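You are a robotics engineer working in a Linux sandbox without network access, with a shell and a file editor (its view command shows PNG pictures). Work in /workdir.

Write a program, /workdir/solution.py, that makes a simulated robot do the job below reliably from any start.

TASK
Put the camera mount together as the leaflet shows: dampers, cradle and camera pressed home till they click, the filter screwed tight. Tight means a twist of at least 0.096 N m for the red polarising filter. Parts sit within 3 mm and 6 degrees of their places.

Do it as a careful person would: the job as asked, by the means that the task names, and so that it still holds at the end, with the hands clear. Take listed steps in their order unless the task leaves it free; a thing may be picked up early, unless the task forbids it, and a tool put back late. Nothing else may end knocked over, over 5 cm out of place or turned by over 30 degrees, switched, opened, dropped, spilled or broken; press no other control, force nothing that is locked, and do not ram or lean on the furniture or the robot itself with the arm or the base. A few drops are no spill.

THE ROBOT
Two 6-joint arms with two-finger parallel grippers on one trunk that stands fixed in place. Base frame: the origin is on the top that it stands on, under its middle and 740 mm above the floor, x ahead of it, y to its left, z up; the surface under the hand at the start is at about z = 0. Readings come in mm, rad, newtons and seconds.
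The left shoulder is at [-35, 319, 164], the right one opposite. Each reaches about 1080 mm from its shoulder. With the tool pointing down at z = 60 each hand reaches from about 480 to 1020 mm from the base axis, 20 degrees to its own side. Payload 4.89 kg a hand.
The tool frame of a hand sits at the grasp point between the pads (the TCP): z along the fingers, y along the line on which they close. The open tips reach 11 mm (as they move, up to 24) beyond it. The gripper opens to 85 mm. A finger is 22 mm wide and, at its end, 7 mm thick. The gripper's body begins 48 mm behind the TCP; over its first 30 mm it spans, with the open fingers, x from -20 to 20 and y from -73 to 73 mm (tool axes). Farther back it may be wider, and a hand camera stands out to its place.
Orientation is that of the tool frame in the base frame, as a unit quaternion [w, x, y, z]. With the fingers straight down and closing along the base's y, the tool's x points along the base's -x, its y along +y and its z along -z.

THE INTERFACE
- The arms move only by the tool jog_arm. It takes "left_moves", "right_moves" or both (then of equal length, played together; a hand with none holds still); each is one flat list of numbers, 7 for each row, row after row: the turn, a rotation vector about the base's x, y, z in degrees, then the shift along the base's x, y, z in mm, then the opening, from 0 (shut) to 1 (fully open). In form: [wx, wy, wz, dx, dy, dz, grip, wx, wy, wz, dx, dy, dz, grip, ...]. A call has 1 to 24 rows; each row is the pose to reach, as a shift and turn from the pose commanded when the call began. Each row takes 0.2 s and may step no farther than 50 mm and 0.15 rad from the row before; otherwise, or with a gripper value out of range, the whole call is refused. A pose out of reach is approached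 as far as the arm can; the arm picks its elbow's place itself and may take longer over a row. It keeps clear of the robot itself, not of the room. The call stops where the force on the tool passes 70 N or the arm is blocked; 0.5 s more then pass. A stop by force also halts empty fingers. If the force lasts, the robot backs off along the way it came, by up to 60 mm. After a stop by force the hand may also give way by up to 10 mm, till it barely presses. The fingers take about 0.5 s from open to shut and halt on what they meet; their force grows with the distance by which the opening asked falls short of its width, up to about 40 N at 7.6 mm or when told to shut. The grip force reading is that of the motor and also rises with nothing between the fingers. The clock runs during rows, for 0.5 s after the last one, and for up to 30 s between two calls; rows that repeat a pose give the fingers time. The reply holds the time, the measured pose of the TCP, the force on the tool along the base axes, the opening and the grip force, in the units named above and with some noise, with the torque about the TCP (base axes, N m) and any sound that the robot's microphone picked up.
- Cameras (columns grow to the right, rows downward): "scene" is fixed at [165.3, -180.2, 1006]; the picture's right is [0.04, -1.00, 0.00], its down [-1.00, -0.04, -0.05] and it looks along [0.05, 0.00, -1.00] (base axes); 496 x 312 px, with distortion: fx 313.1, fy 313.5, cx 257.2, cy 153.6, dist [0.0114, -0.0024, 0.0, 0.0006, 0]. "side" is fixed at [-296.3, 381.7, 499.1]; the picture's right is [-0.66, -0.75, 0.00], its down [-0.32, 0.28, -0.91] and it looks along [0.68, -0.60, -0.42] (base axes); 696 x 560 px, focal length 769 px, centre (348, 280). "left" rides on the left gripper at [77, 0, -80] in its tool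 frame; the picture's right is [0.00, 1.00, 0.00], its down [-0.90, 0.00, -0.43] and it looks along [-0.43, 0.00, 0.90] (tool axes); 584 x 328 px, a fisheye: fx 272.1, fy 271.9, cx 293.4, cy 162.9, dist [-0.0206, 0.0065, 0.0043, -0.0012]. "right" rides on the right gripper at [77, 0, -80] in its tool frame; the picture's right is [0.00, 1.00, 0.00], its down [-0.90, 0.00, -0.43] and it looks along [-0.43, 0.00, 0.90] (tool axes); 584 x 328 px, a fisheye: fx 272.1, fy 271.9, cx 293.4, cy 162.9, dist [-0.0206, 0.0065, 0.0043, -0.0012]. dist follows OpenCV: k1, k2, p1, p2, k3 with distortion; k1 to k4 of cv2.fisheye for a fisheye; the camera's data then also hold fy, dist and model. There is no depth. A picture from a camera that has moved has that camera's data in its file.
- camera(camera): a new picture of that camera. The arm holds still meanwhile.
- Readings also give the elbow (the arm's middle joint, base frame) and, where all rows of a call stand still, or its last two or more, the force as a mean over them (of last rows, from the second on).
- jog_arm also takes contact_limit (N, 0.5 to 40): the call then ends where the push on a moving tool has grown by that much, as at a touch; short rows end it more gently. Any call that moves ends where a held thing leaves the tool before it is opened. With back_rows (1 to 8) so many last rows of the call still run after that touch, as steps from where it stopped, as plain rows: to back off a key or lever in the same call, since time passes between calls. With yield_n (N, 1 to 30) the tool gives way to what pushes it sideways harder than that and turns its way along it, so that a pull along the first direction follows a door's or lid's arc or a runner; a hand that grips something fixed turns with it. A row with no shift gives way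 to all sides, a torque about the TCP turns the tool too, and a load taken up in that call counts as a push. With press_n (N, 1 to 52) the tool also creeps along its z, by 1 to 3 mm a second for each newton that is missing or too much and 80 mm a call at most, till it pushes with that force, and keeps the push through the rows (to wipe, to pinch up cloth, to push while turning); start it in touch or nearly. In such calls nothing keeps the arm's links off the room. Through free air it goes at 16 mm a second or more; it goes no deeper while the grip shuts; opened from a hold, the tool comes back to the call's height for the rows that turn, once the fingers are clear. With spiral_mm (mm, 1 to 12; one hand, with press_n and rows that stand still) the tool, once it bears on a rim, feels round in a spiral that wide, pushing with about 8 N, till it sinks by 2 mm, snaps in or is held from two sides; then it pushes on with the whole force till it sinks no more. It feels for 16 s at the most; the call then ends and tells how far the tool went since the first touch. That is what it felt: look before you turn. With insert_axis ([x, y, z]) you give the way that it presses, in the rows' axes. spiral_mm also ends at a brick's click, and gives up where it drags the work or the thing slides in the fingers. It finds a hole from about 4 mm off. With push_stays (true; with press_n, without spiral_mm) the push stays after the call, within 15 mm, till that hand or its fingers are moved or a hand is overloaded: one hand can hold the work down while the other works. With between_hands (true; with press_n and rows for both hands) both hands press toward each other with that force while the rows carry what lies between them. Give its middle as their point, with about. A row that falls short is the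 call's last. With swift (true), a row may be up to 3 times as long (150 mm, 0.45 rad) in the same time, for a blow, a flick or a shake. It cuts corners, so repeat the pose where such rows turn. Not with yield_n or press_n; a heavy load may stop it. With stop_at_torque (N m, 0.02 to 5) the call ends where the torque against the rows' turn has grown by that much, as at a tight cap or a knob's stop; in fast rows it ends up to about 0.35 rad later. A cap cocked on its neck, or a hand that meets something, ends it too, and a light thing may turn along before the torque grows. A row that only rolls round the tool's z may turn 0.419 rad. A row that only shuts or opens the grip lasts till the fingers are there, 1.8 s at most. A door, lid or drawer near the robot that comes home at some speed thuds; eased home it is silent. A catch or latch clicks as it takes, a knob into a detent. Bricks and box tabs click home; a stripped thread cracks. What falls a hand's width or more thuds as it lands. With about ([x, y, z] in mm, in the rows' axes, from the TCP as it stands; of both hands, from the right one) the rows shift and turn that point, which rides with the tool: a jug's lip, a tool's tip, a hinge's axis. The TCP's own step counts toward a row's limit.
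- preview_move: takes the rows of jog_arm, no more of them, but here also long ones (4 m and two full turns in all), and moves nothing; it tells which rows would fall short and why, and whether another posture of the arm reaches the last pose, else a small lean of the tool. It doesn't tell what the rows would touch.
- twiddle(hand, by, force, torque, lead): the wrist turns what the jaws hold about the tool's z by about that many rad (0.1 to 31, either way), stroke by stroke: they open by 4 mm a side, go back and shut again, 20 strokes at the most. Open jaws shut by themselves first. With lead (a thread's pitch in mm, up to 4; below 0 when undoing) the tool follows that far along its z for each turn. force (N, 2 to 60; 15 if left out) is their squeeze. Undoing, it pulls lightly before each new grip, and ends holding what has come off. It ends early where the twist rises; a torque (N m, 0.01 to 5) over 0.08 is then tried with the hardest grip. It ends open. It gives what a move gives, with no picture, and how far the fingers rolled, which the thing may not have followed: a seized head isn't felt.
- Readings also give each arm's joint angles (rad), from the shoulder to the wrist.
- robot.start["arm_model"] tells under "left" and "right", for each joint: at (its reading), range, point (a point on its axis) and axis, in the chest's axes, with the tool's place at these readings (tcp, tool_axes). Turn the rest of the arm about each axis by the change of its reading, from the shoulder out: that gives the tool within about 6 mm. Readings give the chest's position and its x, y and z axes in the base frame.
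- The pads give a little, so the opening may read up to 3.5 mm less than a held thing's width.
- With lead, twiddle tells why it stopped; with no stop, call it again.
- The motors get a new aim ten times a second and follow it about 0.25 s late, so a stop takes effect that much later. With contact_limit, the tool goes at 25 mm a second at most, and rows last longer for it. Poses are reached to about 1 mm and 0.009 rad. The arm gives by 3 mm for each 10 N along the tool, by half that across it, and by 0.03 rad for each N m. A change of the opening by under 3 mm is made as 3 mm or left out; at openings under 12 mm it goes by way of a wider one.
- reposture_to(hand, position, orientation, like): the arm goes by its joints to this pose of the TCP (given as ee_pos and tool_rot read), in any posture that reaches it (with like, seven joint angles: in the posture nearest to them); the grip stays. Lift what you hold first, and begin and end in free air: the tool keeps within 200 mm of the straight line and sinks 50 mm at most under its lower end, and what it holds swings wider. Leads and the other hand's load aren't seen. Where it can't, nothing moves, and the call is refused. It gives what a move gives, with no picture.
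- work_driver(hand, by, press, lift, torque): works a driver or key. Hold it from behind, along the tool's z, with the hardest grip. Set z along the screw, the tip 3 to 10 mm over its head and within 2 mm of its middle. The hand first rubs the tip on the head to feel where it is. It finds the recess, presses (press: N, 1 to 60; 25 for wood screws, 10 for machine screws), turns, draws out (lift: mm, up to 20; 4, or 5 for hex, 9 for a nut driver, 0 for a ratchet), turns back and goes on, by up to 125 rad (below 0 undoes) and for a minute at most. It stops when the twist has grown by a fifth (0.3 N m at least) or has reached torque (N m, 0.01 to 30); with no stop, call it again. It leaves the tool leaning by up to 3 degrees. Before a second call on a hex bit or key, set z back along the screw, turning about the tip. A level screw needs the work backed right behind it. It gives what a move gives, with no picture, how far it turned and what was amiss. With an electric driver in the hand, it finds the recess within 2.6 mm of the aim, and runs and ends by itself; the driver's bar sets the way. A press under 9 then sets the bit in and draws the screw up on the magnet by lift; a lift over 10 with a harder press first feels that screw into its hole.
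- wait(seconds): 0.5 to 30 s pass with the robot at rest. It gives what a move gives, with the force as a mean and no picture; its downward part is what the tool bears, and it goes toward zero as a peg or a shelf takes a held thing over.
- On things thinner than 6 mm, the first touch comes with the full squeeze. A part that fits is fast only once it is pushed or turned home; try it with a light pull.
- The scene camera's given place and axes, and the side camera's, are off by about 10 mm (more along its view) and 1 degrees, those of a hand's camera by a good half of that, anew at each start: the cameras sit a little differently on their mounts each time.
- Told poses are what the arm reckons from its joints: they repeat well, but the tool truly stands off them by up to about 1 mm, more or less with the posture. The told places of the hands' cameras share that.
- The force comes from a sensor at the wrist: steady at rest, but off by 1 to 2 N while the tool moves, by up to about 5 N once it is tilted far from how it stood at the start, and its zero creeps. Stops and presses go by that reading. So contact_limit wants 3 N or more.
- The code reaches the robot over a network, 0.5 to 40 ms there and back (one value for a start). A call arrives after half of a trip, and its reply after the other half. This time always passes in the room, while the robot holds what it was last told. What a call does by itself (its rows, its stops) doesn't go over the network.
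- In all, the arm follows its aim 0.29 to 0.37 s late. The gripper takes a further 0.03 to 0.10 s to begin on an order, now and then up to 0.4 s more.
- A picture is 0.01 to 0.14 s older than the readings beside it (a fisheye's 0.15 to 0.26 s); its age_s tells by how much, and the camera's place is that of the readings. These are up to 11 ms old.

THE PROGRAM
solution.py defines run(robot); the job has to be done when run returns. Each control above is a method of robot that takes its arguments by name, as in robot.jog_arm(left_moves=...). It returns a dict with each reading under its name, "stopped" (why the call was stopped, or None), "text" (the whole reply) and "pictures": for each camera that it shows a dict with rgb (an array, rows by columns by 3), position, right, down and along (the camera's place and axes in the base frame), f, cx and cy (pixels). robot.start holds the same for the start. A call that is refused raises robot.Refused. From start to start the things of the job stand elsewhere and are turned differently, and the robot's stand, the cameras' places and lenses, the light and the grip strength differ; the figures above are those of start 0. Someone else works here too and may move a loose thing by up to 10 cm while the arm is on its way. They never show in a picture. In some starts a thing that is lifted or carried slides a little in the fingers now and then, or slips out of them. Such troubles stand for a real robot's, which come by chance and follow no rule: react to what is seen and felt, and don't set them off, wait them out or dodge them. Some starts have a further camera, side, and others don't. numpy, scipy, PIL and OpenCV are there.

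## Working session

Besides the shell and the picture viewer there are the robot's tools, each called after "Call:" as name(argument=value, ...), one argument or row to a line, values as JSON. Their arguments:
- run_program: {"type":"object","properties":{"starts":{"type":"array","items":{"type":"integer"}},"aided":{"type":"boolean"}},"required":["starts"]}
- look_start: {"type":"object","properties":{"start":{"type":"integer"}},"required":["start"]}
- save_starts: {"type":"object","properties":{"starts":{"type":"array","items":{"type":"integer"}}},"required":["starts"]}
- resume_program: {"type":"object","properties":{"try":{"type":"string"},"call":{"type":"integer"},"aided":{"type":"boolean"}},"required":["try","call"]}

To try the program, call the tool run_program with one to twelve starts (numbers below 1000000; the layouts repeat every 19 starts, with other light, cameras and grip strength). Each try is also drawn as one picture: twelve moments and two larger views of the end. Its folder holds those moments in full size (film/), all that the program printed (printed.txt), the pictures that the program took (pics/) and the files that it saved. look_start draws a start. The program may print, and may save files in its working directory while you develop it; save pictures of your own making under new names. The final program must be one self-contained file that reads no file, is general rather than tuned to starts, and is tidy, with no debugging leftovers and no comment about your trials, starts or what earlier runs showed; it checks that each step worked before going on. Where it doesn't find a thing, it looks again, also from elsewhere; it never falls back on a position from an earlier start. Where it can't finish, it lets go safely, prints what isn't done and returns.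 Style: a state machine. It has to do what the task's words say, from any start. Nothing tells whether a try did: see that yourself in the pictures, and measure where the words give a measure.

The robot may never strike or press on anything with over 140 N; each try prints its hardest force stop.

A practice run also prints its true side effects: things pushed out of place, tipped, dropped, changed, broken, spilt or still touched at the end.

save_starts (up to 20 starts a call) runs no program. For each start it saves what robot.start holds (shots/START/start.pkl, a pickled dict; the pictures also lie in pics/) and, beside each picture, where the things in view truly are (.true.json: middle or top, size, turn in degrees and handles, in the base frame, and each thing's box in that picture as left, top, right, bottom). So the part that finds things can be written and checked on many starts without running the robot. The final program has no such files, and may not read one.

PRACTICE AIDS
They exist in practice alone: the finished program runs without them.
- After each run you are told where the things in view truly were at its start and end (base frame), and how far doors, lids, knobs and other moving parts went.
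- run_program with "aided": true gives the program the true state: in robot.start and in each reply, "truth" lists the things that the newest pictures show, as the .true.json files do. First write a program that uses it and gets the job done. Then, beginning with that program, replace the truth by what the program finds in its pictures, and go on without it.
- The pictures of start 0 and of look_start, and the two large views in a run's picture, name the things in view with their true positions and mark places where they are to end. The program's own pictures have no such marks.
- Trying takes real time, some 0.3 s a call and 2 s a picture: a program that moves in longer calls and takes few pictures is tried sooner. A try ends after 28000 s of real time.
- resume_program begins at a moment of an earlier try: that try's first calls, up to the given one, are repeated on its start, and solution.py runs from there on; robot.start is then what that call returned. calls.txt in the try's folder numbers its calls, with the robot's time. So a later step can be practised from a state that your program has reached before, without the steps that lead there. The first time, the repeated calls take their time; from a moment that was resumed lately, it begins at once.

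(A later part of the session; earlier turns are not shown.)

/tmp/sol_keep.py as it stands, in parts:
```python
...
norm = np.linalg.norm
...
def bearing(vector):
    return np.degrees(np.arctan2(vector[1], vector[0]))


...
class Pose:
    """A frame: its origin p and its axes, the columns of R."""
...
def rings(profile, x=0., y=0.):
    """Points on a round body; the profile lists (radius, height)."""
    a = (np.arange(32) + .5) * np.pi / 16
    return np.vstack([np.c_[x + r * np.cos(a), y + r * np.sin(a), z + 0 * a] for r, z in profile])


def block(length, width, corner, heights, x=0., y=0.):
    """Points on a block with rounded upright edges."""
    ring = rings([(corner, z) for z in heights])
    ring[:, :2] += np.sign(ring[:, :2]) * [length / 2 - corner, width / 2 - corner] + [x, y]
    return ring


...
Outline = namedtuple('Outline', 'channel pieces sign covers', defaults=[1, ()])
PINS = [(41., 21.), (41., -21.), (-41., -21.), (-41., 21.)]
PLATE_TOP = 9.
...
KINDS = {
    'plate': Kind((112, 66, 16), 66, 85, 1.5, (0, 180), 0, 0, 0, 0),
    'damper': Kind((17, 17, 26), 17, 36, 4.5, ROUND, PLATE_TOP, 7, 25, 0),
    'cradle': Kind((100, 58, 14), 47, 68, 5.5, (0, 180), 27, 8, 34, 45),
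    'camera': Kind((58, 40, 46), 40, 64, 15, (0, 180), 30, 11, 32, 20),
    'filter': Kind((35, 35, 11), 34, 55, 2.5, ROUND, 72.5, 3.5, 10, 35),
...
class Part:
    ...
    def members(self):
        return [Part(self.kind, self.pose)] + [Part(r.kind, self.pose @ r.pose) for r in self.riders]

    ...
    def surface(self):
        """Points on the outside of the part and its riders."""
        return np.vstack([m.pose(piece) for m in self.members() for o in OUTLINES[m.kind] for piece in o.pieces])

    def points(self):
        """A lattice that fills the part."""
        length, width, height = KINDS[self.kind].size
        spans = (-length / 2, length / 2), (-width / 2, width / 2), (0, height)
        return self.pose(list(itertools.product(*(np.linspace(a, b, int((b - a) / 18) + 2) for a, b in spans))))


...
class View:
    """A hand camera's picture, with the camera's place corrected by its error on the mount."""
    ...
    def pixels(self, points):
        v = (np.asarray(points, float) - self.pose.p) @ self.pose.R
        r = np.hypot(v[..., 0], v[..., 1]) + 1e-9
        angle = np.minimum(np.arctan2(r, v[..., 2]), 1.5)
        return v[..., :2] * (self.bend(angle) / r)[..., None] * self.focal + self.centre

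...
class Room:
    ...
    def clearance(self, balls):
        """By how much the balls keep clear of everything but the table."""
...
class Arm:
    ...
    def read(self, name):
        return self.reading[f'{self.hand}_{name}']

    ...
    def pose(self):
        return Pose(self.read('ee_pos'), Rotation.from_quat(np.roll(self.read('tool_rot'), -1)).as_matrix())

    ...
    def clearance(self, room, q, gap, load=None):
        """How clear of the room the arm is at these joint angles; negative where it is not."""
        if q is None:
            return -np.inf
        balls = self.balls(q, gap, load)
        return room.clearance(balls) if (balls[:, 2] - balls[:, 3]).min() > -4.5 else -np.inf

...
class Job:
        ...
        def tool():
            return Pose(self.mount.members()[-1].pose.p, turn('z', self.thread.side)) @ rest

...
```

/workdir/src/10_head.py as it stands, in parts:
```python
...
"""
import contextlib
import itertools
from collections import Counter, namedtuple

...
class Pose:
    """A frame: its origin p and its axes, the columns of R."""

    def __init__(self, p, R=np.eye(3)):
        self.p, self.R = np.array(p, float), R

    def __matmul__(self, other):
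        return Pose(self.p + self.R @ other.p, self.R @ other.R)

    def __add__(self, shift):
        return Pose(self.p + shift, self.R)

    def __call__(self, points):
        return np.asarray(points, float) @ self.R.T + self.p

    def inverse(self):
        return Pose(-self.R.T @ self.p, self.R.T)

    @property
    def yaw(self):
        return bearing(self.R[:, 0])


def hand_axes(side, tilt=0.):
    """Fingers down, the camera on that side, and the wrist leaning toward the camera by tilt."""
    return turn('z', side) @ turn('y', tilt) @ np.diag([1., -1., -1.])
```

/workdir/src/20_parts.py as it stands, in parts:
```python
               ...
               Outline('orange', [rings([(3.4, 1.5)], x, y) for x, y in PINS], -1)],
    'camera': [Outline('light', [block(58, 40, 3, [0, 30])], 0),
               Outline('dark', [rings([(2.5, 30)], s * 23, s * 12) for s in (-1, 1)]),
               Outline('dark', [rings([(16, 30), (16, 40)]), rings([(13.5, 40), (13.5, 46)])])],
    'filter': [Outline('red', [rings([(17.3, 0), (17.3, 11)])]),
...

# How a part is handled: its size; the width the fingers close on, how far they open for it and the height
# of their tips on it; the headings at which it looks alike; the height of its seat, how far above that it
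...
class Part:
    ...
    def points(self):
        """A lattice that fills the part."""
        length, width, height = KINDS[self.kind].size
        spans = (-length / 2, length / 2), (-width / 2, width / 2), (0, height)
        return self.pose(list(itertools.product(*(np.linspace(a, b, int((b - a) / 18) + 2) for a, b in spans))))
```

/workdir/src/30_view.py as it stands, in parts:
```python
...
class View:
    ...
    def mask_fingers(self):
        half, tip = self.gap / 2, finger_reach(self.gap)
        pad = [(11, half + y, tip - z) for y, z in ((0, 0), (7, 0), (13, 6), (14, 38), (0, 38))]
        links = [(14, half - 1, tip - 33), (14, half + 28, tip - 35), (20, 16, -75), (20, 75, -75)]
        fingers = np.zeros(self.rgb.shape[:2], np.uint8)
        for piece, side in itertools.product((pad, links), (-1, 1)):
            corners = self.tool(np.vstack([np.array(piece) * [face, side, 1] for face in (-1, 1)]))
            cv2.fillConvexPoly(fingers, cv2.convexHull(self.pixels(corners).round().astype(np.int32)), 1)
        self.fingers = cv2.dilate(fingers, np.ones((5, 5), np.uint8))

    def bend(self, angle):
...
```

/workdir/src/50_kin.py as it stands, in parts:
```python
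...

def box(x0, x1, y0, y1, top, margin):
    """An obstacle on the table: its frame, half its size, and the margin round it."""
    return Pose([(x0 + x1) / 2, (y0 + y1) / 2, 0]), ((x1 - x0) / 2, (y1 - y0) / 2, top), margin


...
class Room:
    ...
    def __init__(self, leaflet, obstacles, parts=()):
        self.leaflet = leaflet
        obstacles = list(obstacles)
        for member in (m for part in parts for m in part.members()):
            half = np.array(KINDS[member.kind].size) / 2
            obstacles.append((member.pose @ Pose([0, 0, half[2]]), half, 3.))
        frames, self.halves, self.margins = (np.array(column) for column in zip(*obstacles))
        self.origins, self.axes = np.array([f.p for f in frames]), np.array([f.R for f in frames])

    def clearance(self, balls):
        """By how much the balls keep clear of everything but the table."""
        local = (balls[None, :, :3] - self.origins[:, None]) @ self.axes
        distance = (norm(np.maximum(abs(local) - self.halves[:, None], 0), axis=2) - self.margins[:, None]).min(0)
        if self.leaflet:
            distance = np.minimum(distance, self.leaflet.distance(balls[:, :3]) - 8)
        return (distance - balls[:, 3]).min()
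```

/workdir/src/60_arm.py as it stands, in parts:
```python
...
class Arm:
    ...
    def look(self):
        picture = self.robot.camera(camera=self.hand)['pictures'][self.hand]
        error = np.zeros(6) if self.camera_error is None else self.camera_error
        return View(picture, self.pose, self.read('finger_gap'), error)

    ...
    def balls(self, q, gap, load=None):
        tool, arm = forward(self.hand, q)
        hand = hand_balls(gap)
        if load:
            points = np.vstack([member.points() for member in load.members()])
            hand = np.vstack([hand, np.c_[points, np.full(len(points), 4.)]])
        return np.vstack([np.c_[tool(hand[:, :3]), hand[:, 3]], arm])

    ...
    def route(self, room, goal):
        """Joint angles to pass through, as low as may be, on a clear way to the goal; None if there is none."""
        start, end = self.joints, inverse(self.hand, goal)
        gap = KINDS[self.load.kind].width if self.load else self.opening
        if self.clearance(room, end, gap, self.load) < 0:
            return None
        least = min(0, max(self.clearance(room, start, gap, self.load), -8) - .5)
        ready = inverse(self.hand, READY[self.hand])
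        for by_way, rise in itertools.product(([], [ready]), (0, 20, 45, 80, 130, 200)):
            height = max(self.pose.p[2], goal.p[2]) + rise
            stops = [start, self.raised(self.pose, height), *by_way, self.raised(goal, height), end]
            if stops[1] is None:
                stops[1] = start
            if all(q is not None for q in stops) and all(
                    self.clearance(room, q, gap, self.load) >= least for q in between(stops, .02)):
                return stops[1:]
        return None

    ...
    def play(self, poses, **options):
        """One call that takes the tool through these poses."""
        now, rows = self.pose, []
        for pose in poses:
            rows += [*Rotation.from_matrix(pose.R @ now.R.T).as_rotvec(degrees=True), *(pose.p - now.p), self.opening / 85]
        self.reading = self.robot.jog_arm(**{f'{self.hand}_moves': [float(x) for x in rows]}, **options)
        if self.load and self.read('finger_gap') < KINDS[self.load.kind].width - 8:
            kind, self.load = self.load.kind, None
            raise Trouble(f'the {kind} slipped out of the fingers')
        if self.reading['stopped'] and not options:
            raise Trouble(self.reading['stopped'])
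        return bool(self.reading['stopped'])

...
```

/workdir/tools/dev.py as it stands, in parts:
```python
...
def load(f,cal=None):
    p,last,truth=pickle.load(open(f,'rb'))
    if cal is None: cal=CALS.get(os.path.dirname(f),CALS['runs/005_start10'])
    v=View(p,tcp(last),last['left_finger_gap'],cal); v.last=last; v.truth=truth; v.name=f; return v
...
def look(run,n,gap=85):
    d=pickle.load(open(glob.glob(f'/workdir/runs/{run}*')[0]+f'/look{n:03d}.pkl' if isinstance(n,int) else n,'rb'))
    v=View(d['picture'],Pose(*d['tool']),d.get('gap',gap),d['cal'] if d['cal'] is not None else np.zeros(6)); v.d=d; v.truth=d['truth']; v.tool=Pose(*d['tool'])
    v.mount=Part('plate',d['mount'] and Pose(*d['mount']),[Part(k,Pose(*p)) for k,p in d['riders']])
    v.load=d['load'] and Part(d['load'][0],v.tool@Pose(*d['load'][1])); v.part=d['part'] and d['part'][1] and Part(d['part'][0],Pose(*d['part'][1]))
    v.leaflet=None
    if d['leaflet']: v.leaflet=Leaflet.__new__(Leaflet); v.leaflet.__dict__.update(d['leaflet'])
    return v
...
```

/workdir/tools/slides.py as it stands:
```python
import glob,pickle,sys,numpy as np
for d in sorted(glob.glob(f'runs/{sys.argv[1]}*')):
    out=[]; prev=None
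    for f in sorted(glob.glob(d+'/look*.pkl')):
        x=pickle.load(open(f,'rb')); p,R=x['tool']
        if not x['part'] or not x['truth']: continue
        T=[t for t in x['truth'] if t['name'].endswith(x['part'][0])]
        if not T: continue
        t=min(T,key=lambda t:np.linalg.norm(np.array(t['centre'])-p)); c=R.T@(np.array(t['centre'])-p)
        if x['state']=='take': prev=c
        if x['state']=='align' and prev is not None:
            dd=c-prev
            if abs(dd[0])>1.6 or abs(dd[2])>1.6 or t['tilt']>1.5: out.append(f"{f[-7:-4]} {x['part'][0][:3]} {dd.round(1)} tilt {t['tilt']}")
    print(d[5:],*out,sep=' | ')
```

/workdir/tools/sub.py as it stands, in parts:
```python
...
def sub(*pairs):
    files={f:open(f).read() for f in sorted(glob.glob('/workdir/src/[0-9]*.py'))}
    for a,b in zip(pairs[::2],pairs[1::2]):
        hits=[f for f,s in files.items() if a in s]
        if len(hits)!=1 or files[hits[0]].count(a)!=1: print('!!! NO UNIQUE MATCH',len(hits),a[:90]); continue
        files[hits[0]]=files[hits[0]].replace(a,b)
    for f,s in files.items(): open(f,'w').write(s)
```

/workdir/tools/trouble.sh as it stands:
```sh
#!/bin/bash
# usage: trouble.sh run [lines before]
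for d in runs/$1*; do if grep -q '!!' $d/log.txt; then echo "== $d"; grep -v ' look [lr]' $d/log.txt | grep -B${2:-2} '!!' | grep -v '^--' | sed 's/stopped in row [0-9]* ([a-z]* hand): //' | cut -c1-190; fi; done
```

```bash
cd /workdir && tools/trouble.sh 018 3 | cut -c1-170 | head -70; python tools/slides.py 01[78]; python tools/stats.py 018 1
```

```text
== runs/018_start0
   grasp left mount 0 0
align damper t127.7 cpu7
   #79 t130.8 l {} [306.6, -304.7, 54.4] 167 aim [296.1, -306.8, 54.7] F [0.7, 0.4, 0.7] Mz 0.0 gap 0.0 29.1 ['the held thing left the tool']
  !! Trouble('the damper slipped out of the fingers')
   grasp left mount 0 0
align damper t228.2 cpu15
   #137 t230.8 l {} [295.2, -312.7, 54.5] 95 aim [218.6, -312.4, 54.6] F [0.4, -0.4, 0.1] Mz 0.01 gap 0.0 29.2 ['the held thing left the tool']
  !! Trouble('the damper slipped out of the fingers')
   #193 t330.9 l {} [368.9, -302.4, 27.9] 158 aim [368.9, -302.5, 27.9] F [0.2, 0.3, 0.9] Mz 0.02 gap 16.7 39.9 
   grasp left mount 0 0
align damper t332.1 cpu22
  !! Trouble('the damper slipped out of the fingers')
   #250 t430.8 l {} [412.2, -22.1, 27.9] -175 aim [412.2, -22.1, 27.9] F [0.3, 0.7, 0.7] Mz 0.02 gap 16.7 39.9 
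   grasp left mount 0 0
align damper t432.0 cpu30
  !! Trouble('there is no clear way to the seat of the damper')
== runs/018_start3
      fit spot/light [254.5, -385.0, 0.0] d [-0.8, -1.4, 0.0] w [0.0, 0.0, -0.3] score 0.57 shown 1.00
   #237 t390.9 l {'contact_limit': 5} [257.1, -382.7, 57.8] 39 aim [257.4, -382.7, 38.4] F [-0.5, 0.1, -0.3] Mz 0.03 gap 64.4 0.5 ['TOUCH']
      fit take/light [256.2, -385.5, 0.0] d [1.8, -0.4, 0.0] w [0.0, 0.0, -0.9] score 0.19 shown 1.00
  !! Trouble('the camera is not between the fingers')
== runs/018_start6
   grasp left mount 0 0
align damper t259.6 cpu10
   #149 t261.6 l {} [228.7, -138.3, 79.5] 123 aim [299.3, -220.7, 53.6] F [-0.2, -0.2, 0.0] Mz -0.01 gap 0.0 22.9 ['the held thing left the tool']
  !! Trouble('the damper slipped out of the fingers')
   #285 t479.7 l {} [278.3, -435.2, 38.7] -156 aim [278.2, -435.1, 38.3] F [0.3, 0.7, 2.0] Mz 0.02 gap 40.0 31.1 
   grasp left move -10 -10
set_down camera t481.0 cpu22
  !! Trouble('the camera slipped out of the fingers')
== runs/018_start8
   #138 t220.7 l {'contact_limit': 25} [188.7, -70.9, 35.9] -119 aim [188.8, -71.4, 28.2] F [1.1, -0.6, 1.8] Mz -0.01 gap 16.4 34.2 ['TOUCH']
align damper t222.1 cpu9
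      fit load_pose/blue [190.1, -68.6, 27.2] d [-0.3, -0.2, 0.0] w [0.0, 0.0, -0.0] score 0.32 shown 0.55
  !! Trouble('the damper does not sit in the fingers as it should')
017_start0 | 210 dam [-0.2  1.4 -2.1] tilt 0
017_start1 | 061 dam [-0.3 -2.3 -0.2] tilt 2 | 240 cra [-0.5  0.2  5.8] tilt 0
017_start2
017_start3 | 105 dam [ 0.4  1.2 -1.7] tilt 1 | 152 dam [ 0.3  0.7 -1. ] tilt 2
017_start4 | 124 dam [ 1.7  0.6 -0.1] tilt 0
017_start5
018_start0
018_start1
018_start11
018_start3 | 325 fil [-0.9  0.7  0.4] tilt 2
018_start4
018_start5 | 080 dam [0.8 0.4 0.2] tilt 2
018_start6
018_start7
018_start8 | 132 dam [-0.1  0.5 -2.2] tilt 6 | 142 dam [ 0.2  0.5 -3.5] tilt 21
018_start9 | 192 dam [ 0.1 -0.2 -1.1] tilt 2
start0 grip 40 turned   presses 0 snaps 0 takes 9
start1 grip 36 turned 1069 0.04 0.04 0.04 0.03 0.04 !-0.07 S!-0.09 presses 6 snaps 6 takes 12
start11 grip 35 turned 1067 0.02 0.03 0.02 0.03 0.02 !-0.08 S!-0.09 presses 6 snaps 6 takes 13
start3 grip 43 turned 1067 0.02 0.01 0.01 0.04 0.01 !-0.01 S!-0.11 presses 6 snaps 6 takes 13
start4 grip 28 turned 1065 0.02 0.02 0.03 0.02 0.01 !-0.1 S!-0.08 presses 6 snaps 6 takes 12
start5 grip 35 turned 1067 0.03 0.03 0.02 0.03 0.01 !-0.04 S!-0.08 presses 6 snaps 6 takes 12
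start6 grip 31 turned 1095 0.01 0.04 0.04 0.03 0.02 0.03 !-0.06 S!-0.11 presses 6 snaps 6 takes 13
start7 grip 39 turned 1063 0.03 0.04 0.03 0.03 0.05 !-0.06 S!-0.05 presses 6 snaps 6 takes 12
start8 grip 34 turned 1058 0.0 0.0 0.0 0.02 0.02 !-0.09 S!-0.06 presses 8 snaps 6 takes 13
start9 grip 32 turned 1067 0.03 0.04 0.01 0.02 0.01 !-0.07 S!-0.06 presses 6 snaps 6 takes 11
align camera load_pose 9 low [(0.47, '11'), (0.49, '4'), (0.52, '7')] med 0.54 maxd [2.  1.  2.6] [0.  1.8 0.6]
align camera track_mount 9 low [(0.88, '6'), (0.88, '9'), (0.89, '4')] med 0.92 maxd [0.9 0.8 0. ] [0.  0.  0.2]
align cradle load_pose 9 low [(0.82, '1'), (0.87, '8'), (0.88, '3')] med 0.89 maxd [0.8 0.8 0.9] [0.  0.5 0.3]
align cradle track_mount 9 low [(0.6, '4'), (0.61, '7'), (0.64, '5')] med 0.75 maxd [0.6 0.7 0. ] [0.  0.  0.4]
align damper load_pose 39 low [(0.32, '8'), (0.63, '8'), (0.67, '9')] med 0.77 maxd [2.4 1.4 0.3] [0.  0.2 0. ]
align damper track_mount 38 low [(0.45, '4'), (0.56, '5'), (0.57, '5')] med 0.69 maxd [2.1 1.2 0. ] [0.  0.  1.6]
align filter load_pose 9 low [(0.65, '7'), (0.67, '3'), (0.68, '9')] med 0.7 maxd [1.2 0.9 0.8] [0.  0.5 0. ]
align filter track_mount 9 low [(0.74, '5'), (0.76, '1'), (0.76, '9')] med 0.77 maxd [1.  0.6 0. ] [0.  0.  0.3]
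inspect camera inspect 9 low [(0.55, '4'), (0.55, '5'), (0.56, '7')] med 0.58 maxd [0.4 0.6 0. ] [0.  0.  1.1]
inspect camera spot 9 low [(0.63, '6'), (0.67, '4'), (0.69, '1')] med 0.72 maxd [0.6 1.3 0. ] [0.  0.  0.5]
inspect cradle inspect 9 low [(0.78, '4'), (0.84, '6'), (0.84, '7')] med 0.88 maxd [0. 0. 0.] [0. 0. 0.]
inspect cradle spot 9 low [(0.78, '4'), (0.84, '6'), (0.84, '7')] med 0.88 maxd [0.5 0.8 0. ] [0.  0.  0.3]
inspect damper inspect 36 low [(0.84, '11'), (0.87, '11'), (0.87, '11')] med 0.94 maxd [1.  0.8 0. ] [ 0.   0.  15.1]
inspect damper spot 36 low [(0.6, '4'), (0.63, '8'), (0.65, '4')] med 0.82 maxd [0.9 1.3 0. ] [0.  0.  1.6]
inspect filter inspect 9 low [(0.65, '1'), (0.68, '7'), (0.71, '5')] med 0.72 maxd [0.5 0.7 0. ] [0.  0.  7.9]
inspect filter spot 9 low [(0.66, '8'), (0.68, '4'), (0.68, '5')] med 0.72 maxd [0.7 0.5 0. ] [0.  0.  4.3]
regrip filter track_mount 55 low [(0.59, '11'), (0.59, '8'), (0.61, '8')] med 0.75 maxd [2.8 1.3 0. ] [0.  0.  6.2]
seek camera spot 2 low [(0.83, '6'), (0.89, '3')] med 0.89 maxd [0.6 0.7 0. ] [0.  0.  0.3]
seek damper spot 5 low [(0.58, '0'), (0.59, '0'), (0.6, '0')] med 0.6 maxd [1.2 0.8 0. ] [0.  0.  0.7]
seek t45.1 spot 2 low [(0.74, '4'), (0.76, '8')] med 0.76 maxd [0.8 0.6 0. ] [0.  0.  0.3]
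seek t45.3 spot 1 low [(0.68, '7')] med 0.68 maxd [0.8 0.3 0. ] [0.  0.  0.7]
seek t45.6 spot 1 low [(0.74, '9')] med 0.74 maxd [0.7 0.2 0. ] [0. 0. 0.]
seek t45.7 spot 1 low [(0.57, '0')] med 0.57 maxd [0.8 1.9 0. ] [0.  0.  0.5]
seek t46.0 spot 2 low [(0.68, '5'), (0.85, '6')] med 0.85 maxd [1.2 0.2 0. ] [0.  0.  0.9]
seek t46.8 spot 1 low [(0.82, '11')] med 0.82 maxd [0.1 0.6 0. ] [0.  0.  0.1]
seek t47.8 spot 1 low [(0.66, '1')] med 0.66 maxd [1.4 0.4 0. ] [0.  0.  0.8]
seek t48.6 spot 1 low [(0.76, '3')] med 0.76 maxd [0.9 0.9 0. ] [0.  0.  0.3]
set_down plate spot 4 low [(0.54, '0'), (0.56, '4'), (0.57, '8')] med 0.57 maxd [1.  0.8 0. ] [0.  0.  0.3]
take camera spot 12 low [(0.55, '3'), (0.57, '3'), (0.57, '8')] med 0.62 maxd [1.4 1.7 0. ] [0.  0.  5.7]
take camera take 12 low [(0.19, '3'), (0.35, '8'), (0.38, '3')] med 0.41 maxd [1.8 0.4 0. ] [0.  0.  1.3]
take cradle spot 10 low [(0.0, '1'), (0.89, '1'), (0.89, '4')] med 0.9 maxd [0.7 1.3 0. ] [0.  0.  0.2]
take cradle take 9 low [(0.73, '6'), (0.73, '7'), (0.74, '4')] med 0.81 maxd [0.5 0.4 0. ] [0.  0.  0.1]
take damper spot 87 low [(0.0, '1'), (0.0, '7'), (0.33, '1')] med 0.92 maxd [8.  3.6 0. ] [ 0.   0.  26.9]
take damper take 86 low [(0.48, '1'), (0.63, '1'), (0.67, '6')] med 0.87 maxd [1.1 1.4 0. ] [ 0.   0.  11.9]
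take filter spot 9 low [(0.81, '4'), (0.83, '11'), (0.84, '1')] med 0.85 maxd [1.1 0.9 0. ] [0.  0.  7.3]
take filter take 9 low [(0.72, '5'), (0.73, '7'), (0.74, '4')] med 0.77 maxd [0.4 0.4 0. ] [ 0.   0.  14.5]
take plate spot 4 low [(0.64, '0'), (0.64, '4'), (0.67, '8')] med 0.67 maxd [1.1 1.  0. ] [0.  0.  0.6]
take plate take 4 low [(0.5, '0'), (0.52, '4'), (0.63, '8')] med 0.63 maxd [1.8 1.3 0. ] [0. 0. 1.]
```

```bash
cd /workdir && grep -n -B8 -A12 "camera is not between" runs/018_start3/log.txt | cut -c1-200; cat > /tmp/a.py <<'E'
exec(open('tools/dev.py').read())
v=look('018_start3',238)
print([ (t['name'],t['centre'],t['yaw'],t['tilt']) for t in v.truth if 'camera' in t['name']], v.part.pose.p, v.part.pose.yaw, v.tool.p, v.tool.yaw)
print(v.truth[0])
E
python /tmp/a.py
```

```text
152-      fit inspect/orange [227.0, -191.9, 27.0] d [0.0, -0.0, 0.0] w [0.0, 0.0, 0.0] score 0.90 shown 1.00
153-choose cradle t377.4 cpu12
154-take camera t377.4 cpu12
155-   #233 look l [265.0, -376.0, 87.0] 40 15
156-      fit spot/light [254.5, -385.0, 0.0] d [-0.8, -1.4, 0.0] w [0.0, 0.0, -0.3] score 0.57 shown 1.00
157-   #237 t390.9 l {'contact_limit': 5} [257.1, -382.7, 57.8] 39 aim [257.4, -382.7, 38.4] F [-0.5, 0.1, -0.3] Mz 0.03 gap 64.4 0.5 ['stopped in row 8 (left hand): TOUCH']
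158-   #238 look l [257.0, -383.0, 58.0] 39 10
159-      fit take/light [256.2, -385.5, 0.0] d [1.8, -0.4, 0.0] w [0.0, 0.0, -0.9] score 0.19 shown 1.00
160:  !! Trouble('the camera is not between the fingers')
161-recover camera t390.9 cpu13
162-survey camera t394.7 cpu13
163-   #245 look l [295.0, -170.0, 328.0] -180 -20
164-   #248 look l [333.0, -92.0, 321.0] 110 0
165-   #251 look l [290.0, -182.0, 318.0] 20 -20
166-   #255 look l [334.0, -216.0, 316.0] -110 -5
167-   #258 look l [296.0, -170.0, 205.0] -180 28
168-   #261 look l [376.0, -157.0, 175.0] 140 0
169-   #264 look l [300.0, -330.0, 220.0] 110 -5
170-seek camera t433.2 cpu18
171-   #267 look l [227.0, -193.0, 84.0] 110 0
172-      fit spot/orange [227.2, -191.9, 0.0] d [0.4, -0.7, 0.0] w [0.0, 0.0, 0.3] score 0.89 shown 1.00
[('orange camera cradle', [226.0, -193.0, 34.0], 123.0, 0), ('white survey camera', [208.0, -363.0, 23.0], 38.0, 0), ('camera mount leaflet', [631.0, -136.0, 133.0], -91.0, 0)] [ 254.45607655 -385.0438289     0.        ] 38.9983951405188 [ 257.1 -382.7   57.8] 39.217827629275796
{'name': 'mount plate', 'centre': [226.0, -193.0, 8.0], 'size': [112.0, 66.0, 16.0], 'yaw': 123.0, 'tilt': 0, 'foot_top_z': [0.0, 16.0]}
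```

```bash
cd /workdir && cp -r src src_v1 && cat tools/sub.py && cat > /tmp/e.py <<'E'
import sys; sys.path.insert(0,'tools')
from sub import sub
import re,glob
sub("import contextlib\n","import contextlib\nimport copy\n")
sub("""    'camera': [Outline('light', [block(58, 40, 3, [0, 30])], 0),
               Outline('dark', [rings([(2.5, 30)], s * 23, s * 12) for s in (-1, 1)]),
               Outline('dark', [rings([(16, 30), (16, 40)]), rings([(13.5, 40), (13.5, 46)])])],""",
"""    'camera': [Outline('light', [block(57, 39.5, 3, [0, 29.5])], 0),
               Outline('dark', [rings([(2.7, 30)], s * 23, s * 11.3) for s in (-1, 1)]),
               Outline('dark', [rings([(16, 30), (16, 41)]), rings([(12, 41), (12, 46)])])],""")
sub("""# How a part is handled:""","""# What the hand has to keep clear of: upright blocks with length, width, corner radius, height, x and y.
SOLIDS = {
    'plate': [(112, 66, 7, PLATE_TOP, 0, 0)] + [(8, 8, 4, 16, *pin) for pin in PINS],
    'damper': [(17, 17, 8.5, 18, 0, 0), (8, 8, 4, 26, 0, 0)],
    'cradle': [(100, 58, 6, 3, 0, 0)] + [(48, 3, 0, 14, 0, y) for y in (-22, 22)]
    + [(3, 24, 0, 14, x, 0) for x in (-31, 31)],
    'camera': [(58, 40, 3, 30, 0, 0), (32, 32, 16, 46, 0, 0)],
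    'filter': [(35, 35, 17.5, 11, 0, 0)],
}

# How a part is handled:""")
sub("""    @property
    def lying(self):
        return self.pose.R[2, 2] < .7
""","""    @property
    def lying(self):
        return self.pose.slant > 38
""")
sub("""        return bearing(self.R[:, 0])
""","""        return bearing(self.R[:, 0])

    @property
    def slant(self):
        return np.degrees(np.arccos(np.clip(self.R[2, 2], -1, 1)))
""")
sub("""        spans = (-length / 2, length / 2), (-width / 2, width / 2), (0, height)
        return self.pose(list(itertools.product(*(np.linspace(a, b, int((b - a) / 18) + 2) for a, b in spans))))
""","""        spans = (-length / 2, length / 2), (-width / 2, width / 2), (0, height)
        own = self.pose(list(itertools.product(*(np.linspace(a, b, int((b - a) / 16) + 2) for a, b in spans))))
        return np.vstack([own] + [member.points() for member in self.members()[1:]])
""")
sub('"""A lattice that fills the part."""','"""A lattice that fills the part and its riders."""')
# room
sub('''def box(x0, x1, y0, y1, top, margin):
    """An obstacle on the table: its frame, half its size, and the margin round it."""
    return Pose([(x0 + x1) / 2, (y0 + y1) / 2, 0]), ((x1 - x0) / 2, (y1 - y0) / 2, top), margin
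''','''# A block with half that size about its frame, grown sideways by the corner radius and all round by the margin.
Obstacle = namedtuple('Obstacle', 'frame half corner margin')


def box(x0, x1, y0, y1, top, margin):
    return Obstacle(Pose([(x0 + x1) / 2, (y0 + y1) / 2, 0]), ((x1 - x0) / 2, (y1 - y0) / 2, top), 0, margin)
''')
sub('''            half = np.array(KINDS[member.kind].size) / 2
            obstacles.append((member.pose @ Pose([0, 0, half[2]]), half, 3.))
        frames, self.halves, self.margins = (np.array(column) for column in zip(*obstacles))
''','''            for length, width, corner, height, x, y in SOLIDS[member.kind]:
                half = length / 2 - corner, width / 2 - corner, height / 2
                obstacles.append(Obstacle(member.pose @ Pose([x, y, height / 2]), half, corner, 3))
        frames, self.halves, self.corners, self.margins = (np.array(column) for column in zip(*obstacles))
''')
sub('''        distance = (norm(np.maximum(abs(local) - self.halves[:, None], 0), axis=2) - self.margins[:, None]).min(0)
''','''        x, y, z = np.maximum(abs(local) - self.halves[:, None], 0).T
        distance = (np.hypot(np.maximum(np.hypot(x, y) - self.corners, 0), z) - self.margins).min(1)
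''')
sub("""            points = np.vstack([member.points() for member in load.members()])
""","""            points = load.points()
""")
sub("""        gap = KINDS[self.load.kind].width if self.load else self.opening
        if self.clearance(room, end""","""        gap = self.gap
        if self.clearance(room, end""")
sub("""    @property
    def joints(self):""","""    @property
    def gap(self):
        return self.read('finger_gap')

    @property
    def joints(self):""")
sub("return View(picture, self.pose, self.read('finger_gap'), error)","return View(picture, self.pose, self.gap, error)")
sub("""        now, rows = self.pose, []
        for pose in poses:
            rows +=""","""        now, gap, rows = self.pose, self.gap, []
        for pose in poses:
            rows +=""")
sub("if self.load and self.read('finger_gap') < KINDS[self.load.kind].width - 8:","if self.load and self.gap < max(gap / 2, 4):")
# view
for f in glob.glob('src/*.py')+['tools/dev.py']:
    s=open(f).read(); s=re.sub(r'\b(view|self|v)\.fingers\b',r'\1.hidden',s); open(f,'w').write(s)
sub("""            corners = self.tool(np.vstack([np.array(piece) * [face, side, 1] for face in (-1, 1)]))
            cv2.fillConvexPoly(fingers, cv2.convexHull(self.pixels(corners).round().astype(np.int32)), 1)
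        self.hidden = cv2.dilate(fingers, np.ones((5, 5), np.uint8))
""","""            self.hide(self.tool(np.vstack([np.array(piece) * [face, side, 1] for face in (-1, 1)])))

    def hide(self, points):
        \"\"\"Leaves the convex body with these corners out of the picture.\"\"\"
        body = cv2.fillConvexPoly(0 * self.hidden, cv2.convexHull(self.pixels(points).round().astype(np.int32)), 1)
        self.hidden = self.hidden | cv2.dilate(body, np.ones((5, 5), np.uint8))

    def without(self, parts):
        view = copy.copy(self)
        for part in parts:
            view.hide(part.surface())
        return view
""")
sub("        fingers = np.zeros(self.rgb.shape[:2], np.uint8)\n","        self.hidden = np.zeros(self.rgb.shape[:2], np.uint8)\n")
E
python /tmp/e.py; grep -n "fingers" src/3*.py src/4*.py; cat tools/t3.py
```

```text
import glob,sys
def sub(*pairs):
    files={f:open(f).read() for f in sorted(glob.glob('/workdir/src/[0-9]*.py'))}
    for a,b in zip(pairs[::2],pairs[1::2]):
        hits=[f for f,s in files.items() if a in s]
        if len(hits)!=1 or files[hits[0]].count(a)!=1: print('!!! NO UNIQUE MATCH',len(hits),a[:90]); continue
        files[hits[0]]=files[hits[0]].replace(a,b)
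    for f,s in files.items(): open(f,'w').write(s)
src/30_view.py:15:        self.mask_fingers()
src/30_view.py:37:    def mask_fingers(self):
src/30_view.py:87:        """Whether the point and what lies close around it are in the picture and clear of the fingers."""
src/35_calib.py:48:        view.mask_fingers()
exec(open('tools/dev.py').read())
for k in CLUES: CLUES[k]=CLUES[k]._replace(score=.2)
def judge(finds,kind,truth):
    T=[truepose(t)[1] for t in truth if t['name'].endswith(kind)]; out=[]
    for f in finds:
        P=min(T,key=lambda p:apart(p.p,f.pose.p)) if T else Pose([0,0,0]); d=apart(P.p,f.pose.p)
        a=np.degrees(np.arccos(np.clip(P.R[:,2]@f.pose.R[:,2],-1,1))) if kind=='damper' else 0 if kind=='filter' else abs((P.yaw-f.pose.yaw+90)%180-90)
        out.append(f'{f.score:.2f}'+('' if d<3 and a<6 else f'(X)' if d>25 else f'(d{d:.0f} a{a:.0f})'))
    return f'{kind[:3]} '+' '.join(out)
LEAF={}
for d in sorted(CALS):
    vs=[load(f,np.zeros(6)) for f in sorted(glob.glob(d+'/cal?.pkl'))]; truth=json.load(open(d+'/truth.json'))
    t=time.time(); e,pts=calibrate(vs); L=Leaflet(pts); t1=time.time()-t; LEAF[d]=L
    lt=[t for t in truth if t['name']=='camera mount leaflet'][0]; P=Pose([*lt['centre'][:2],0],turn('z',lt['yaw']+90))
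    print(d[9:],(e-CALS[d])[:3].round(1),len(pts),len(L.points),L.distance(P([[-99.5,-150,0],[-99.5,150,0],[15.9,0,200]])).round(1),round(L.right_end-P([0,-210,0])[1]),end=' | ')
    t=time.time(); print(*[judge(search(vs,L,Part(k)),k,truth) for k in CLUES],f't {t1:.1f} {time.time()-t:.1f}',sep=' | ')
pickle.dump(LEAF,open('v/leaf.pkl','wb'))
```

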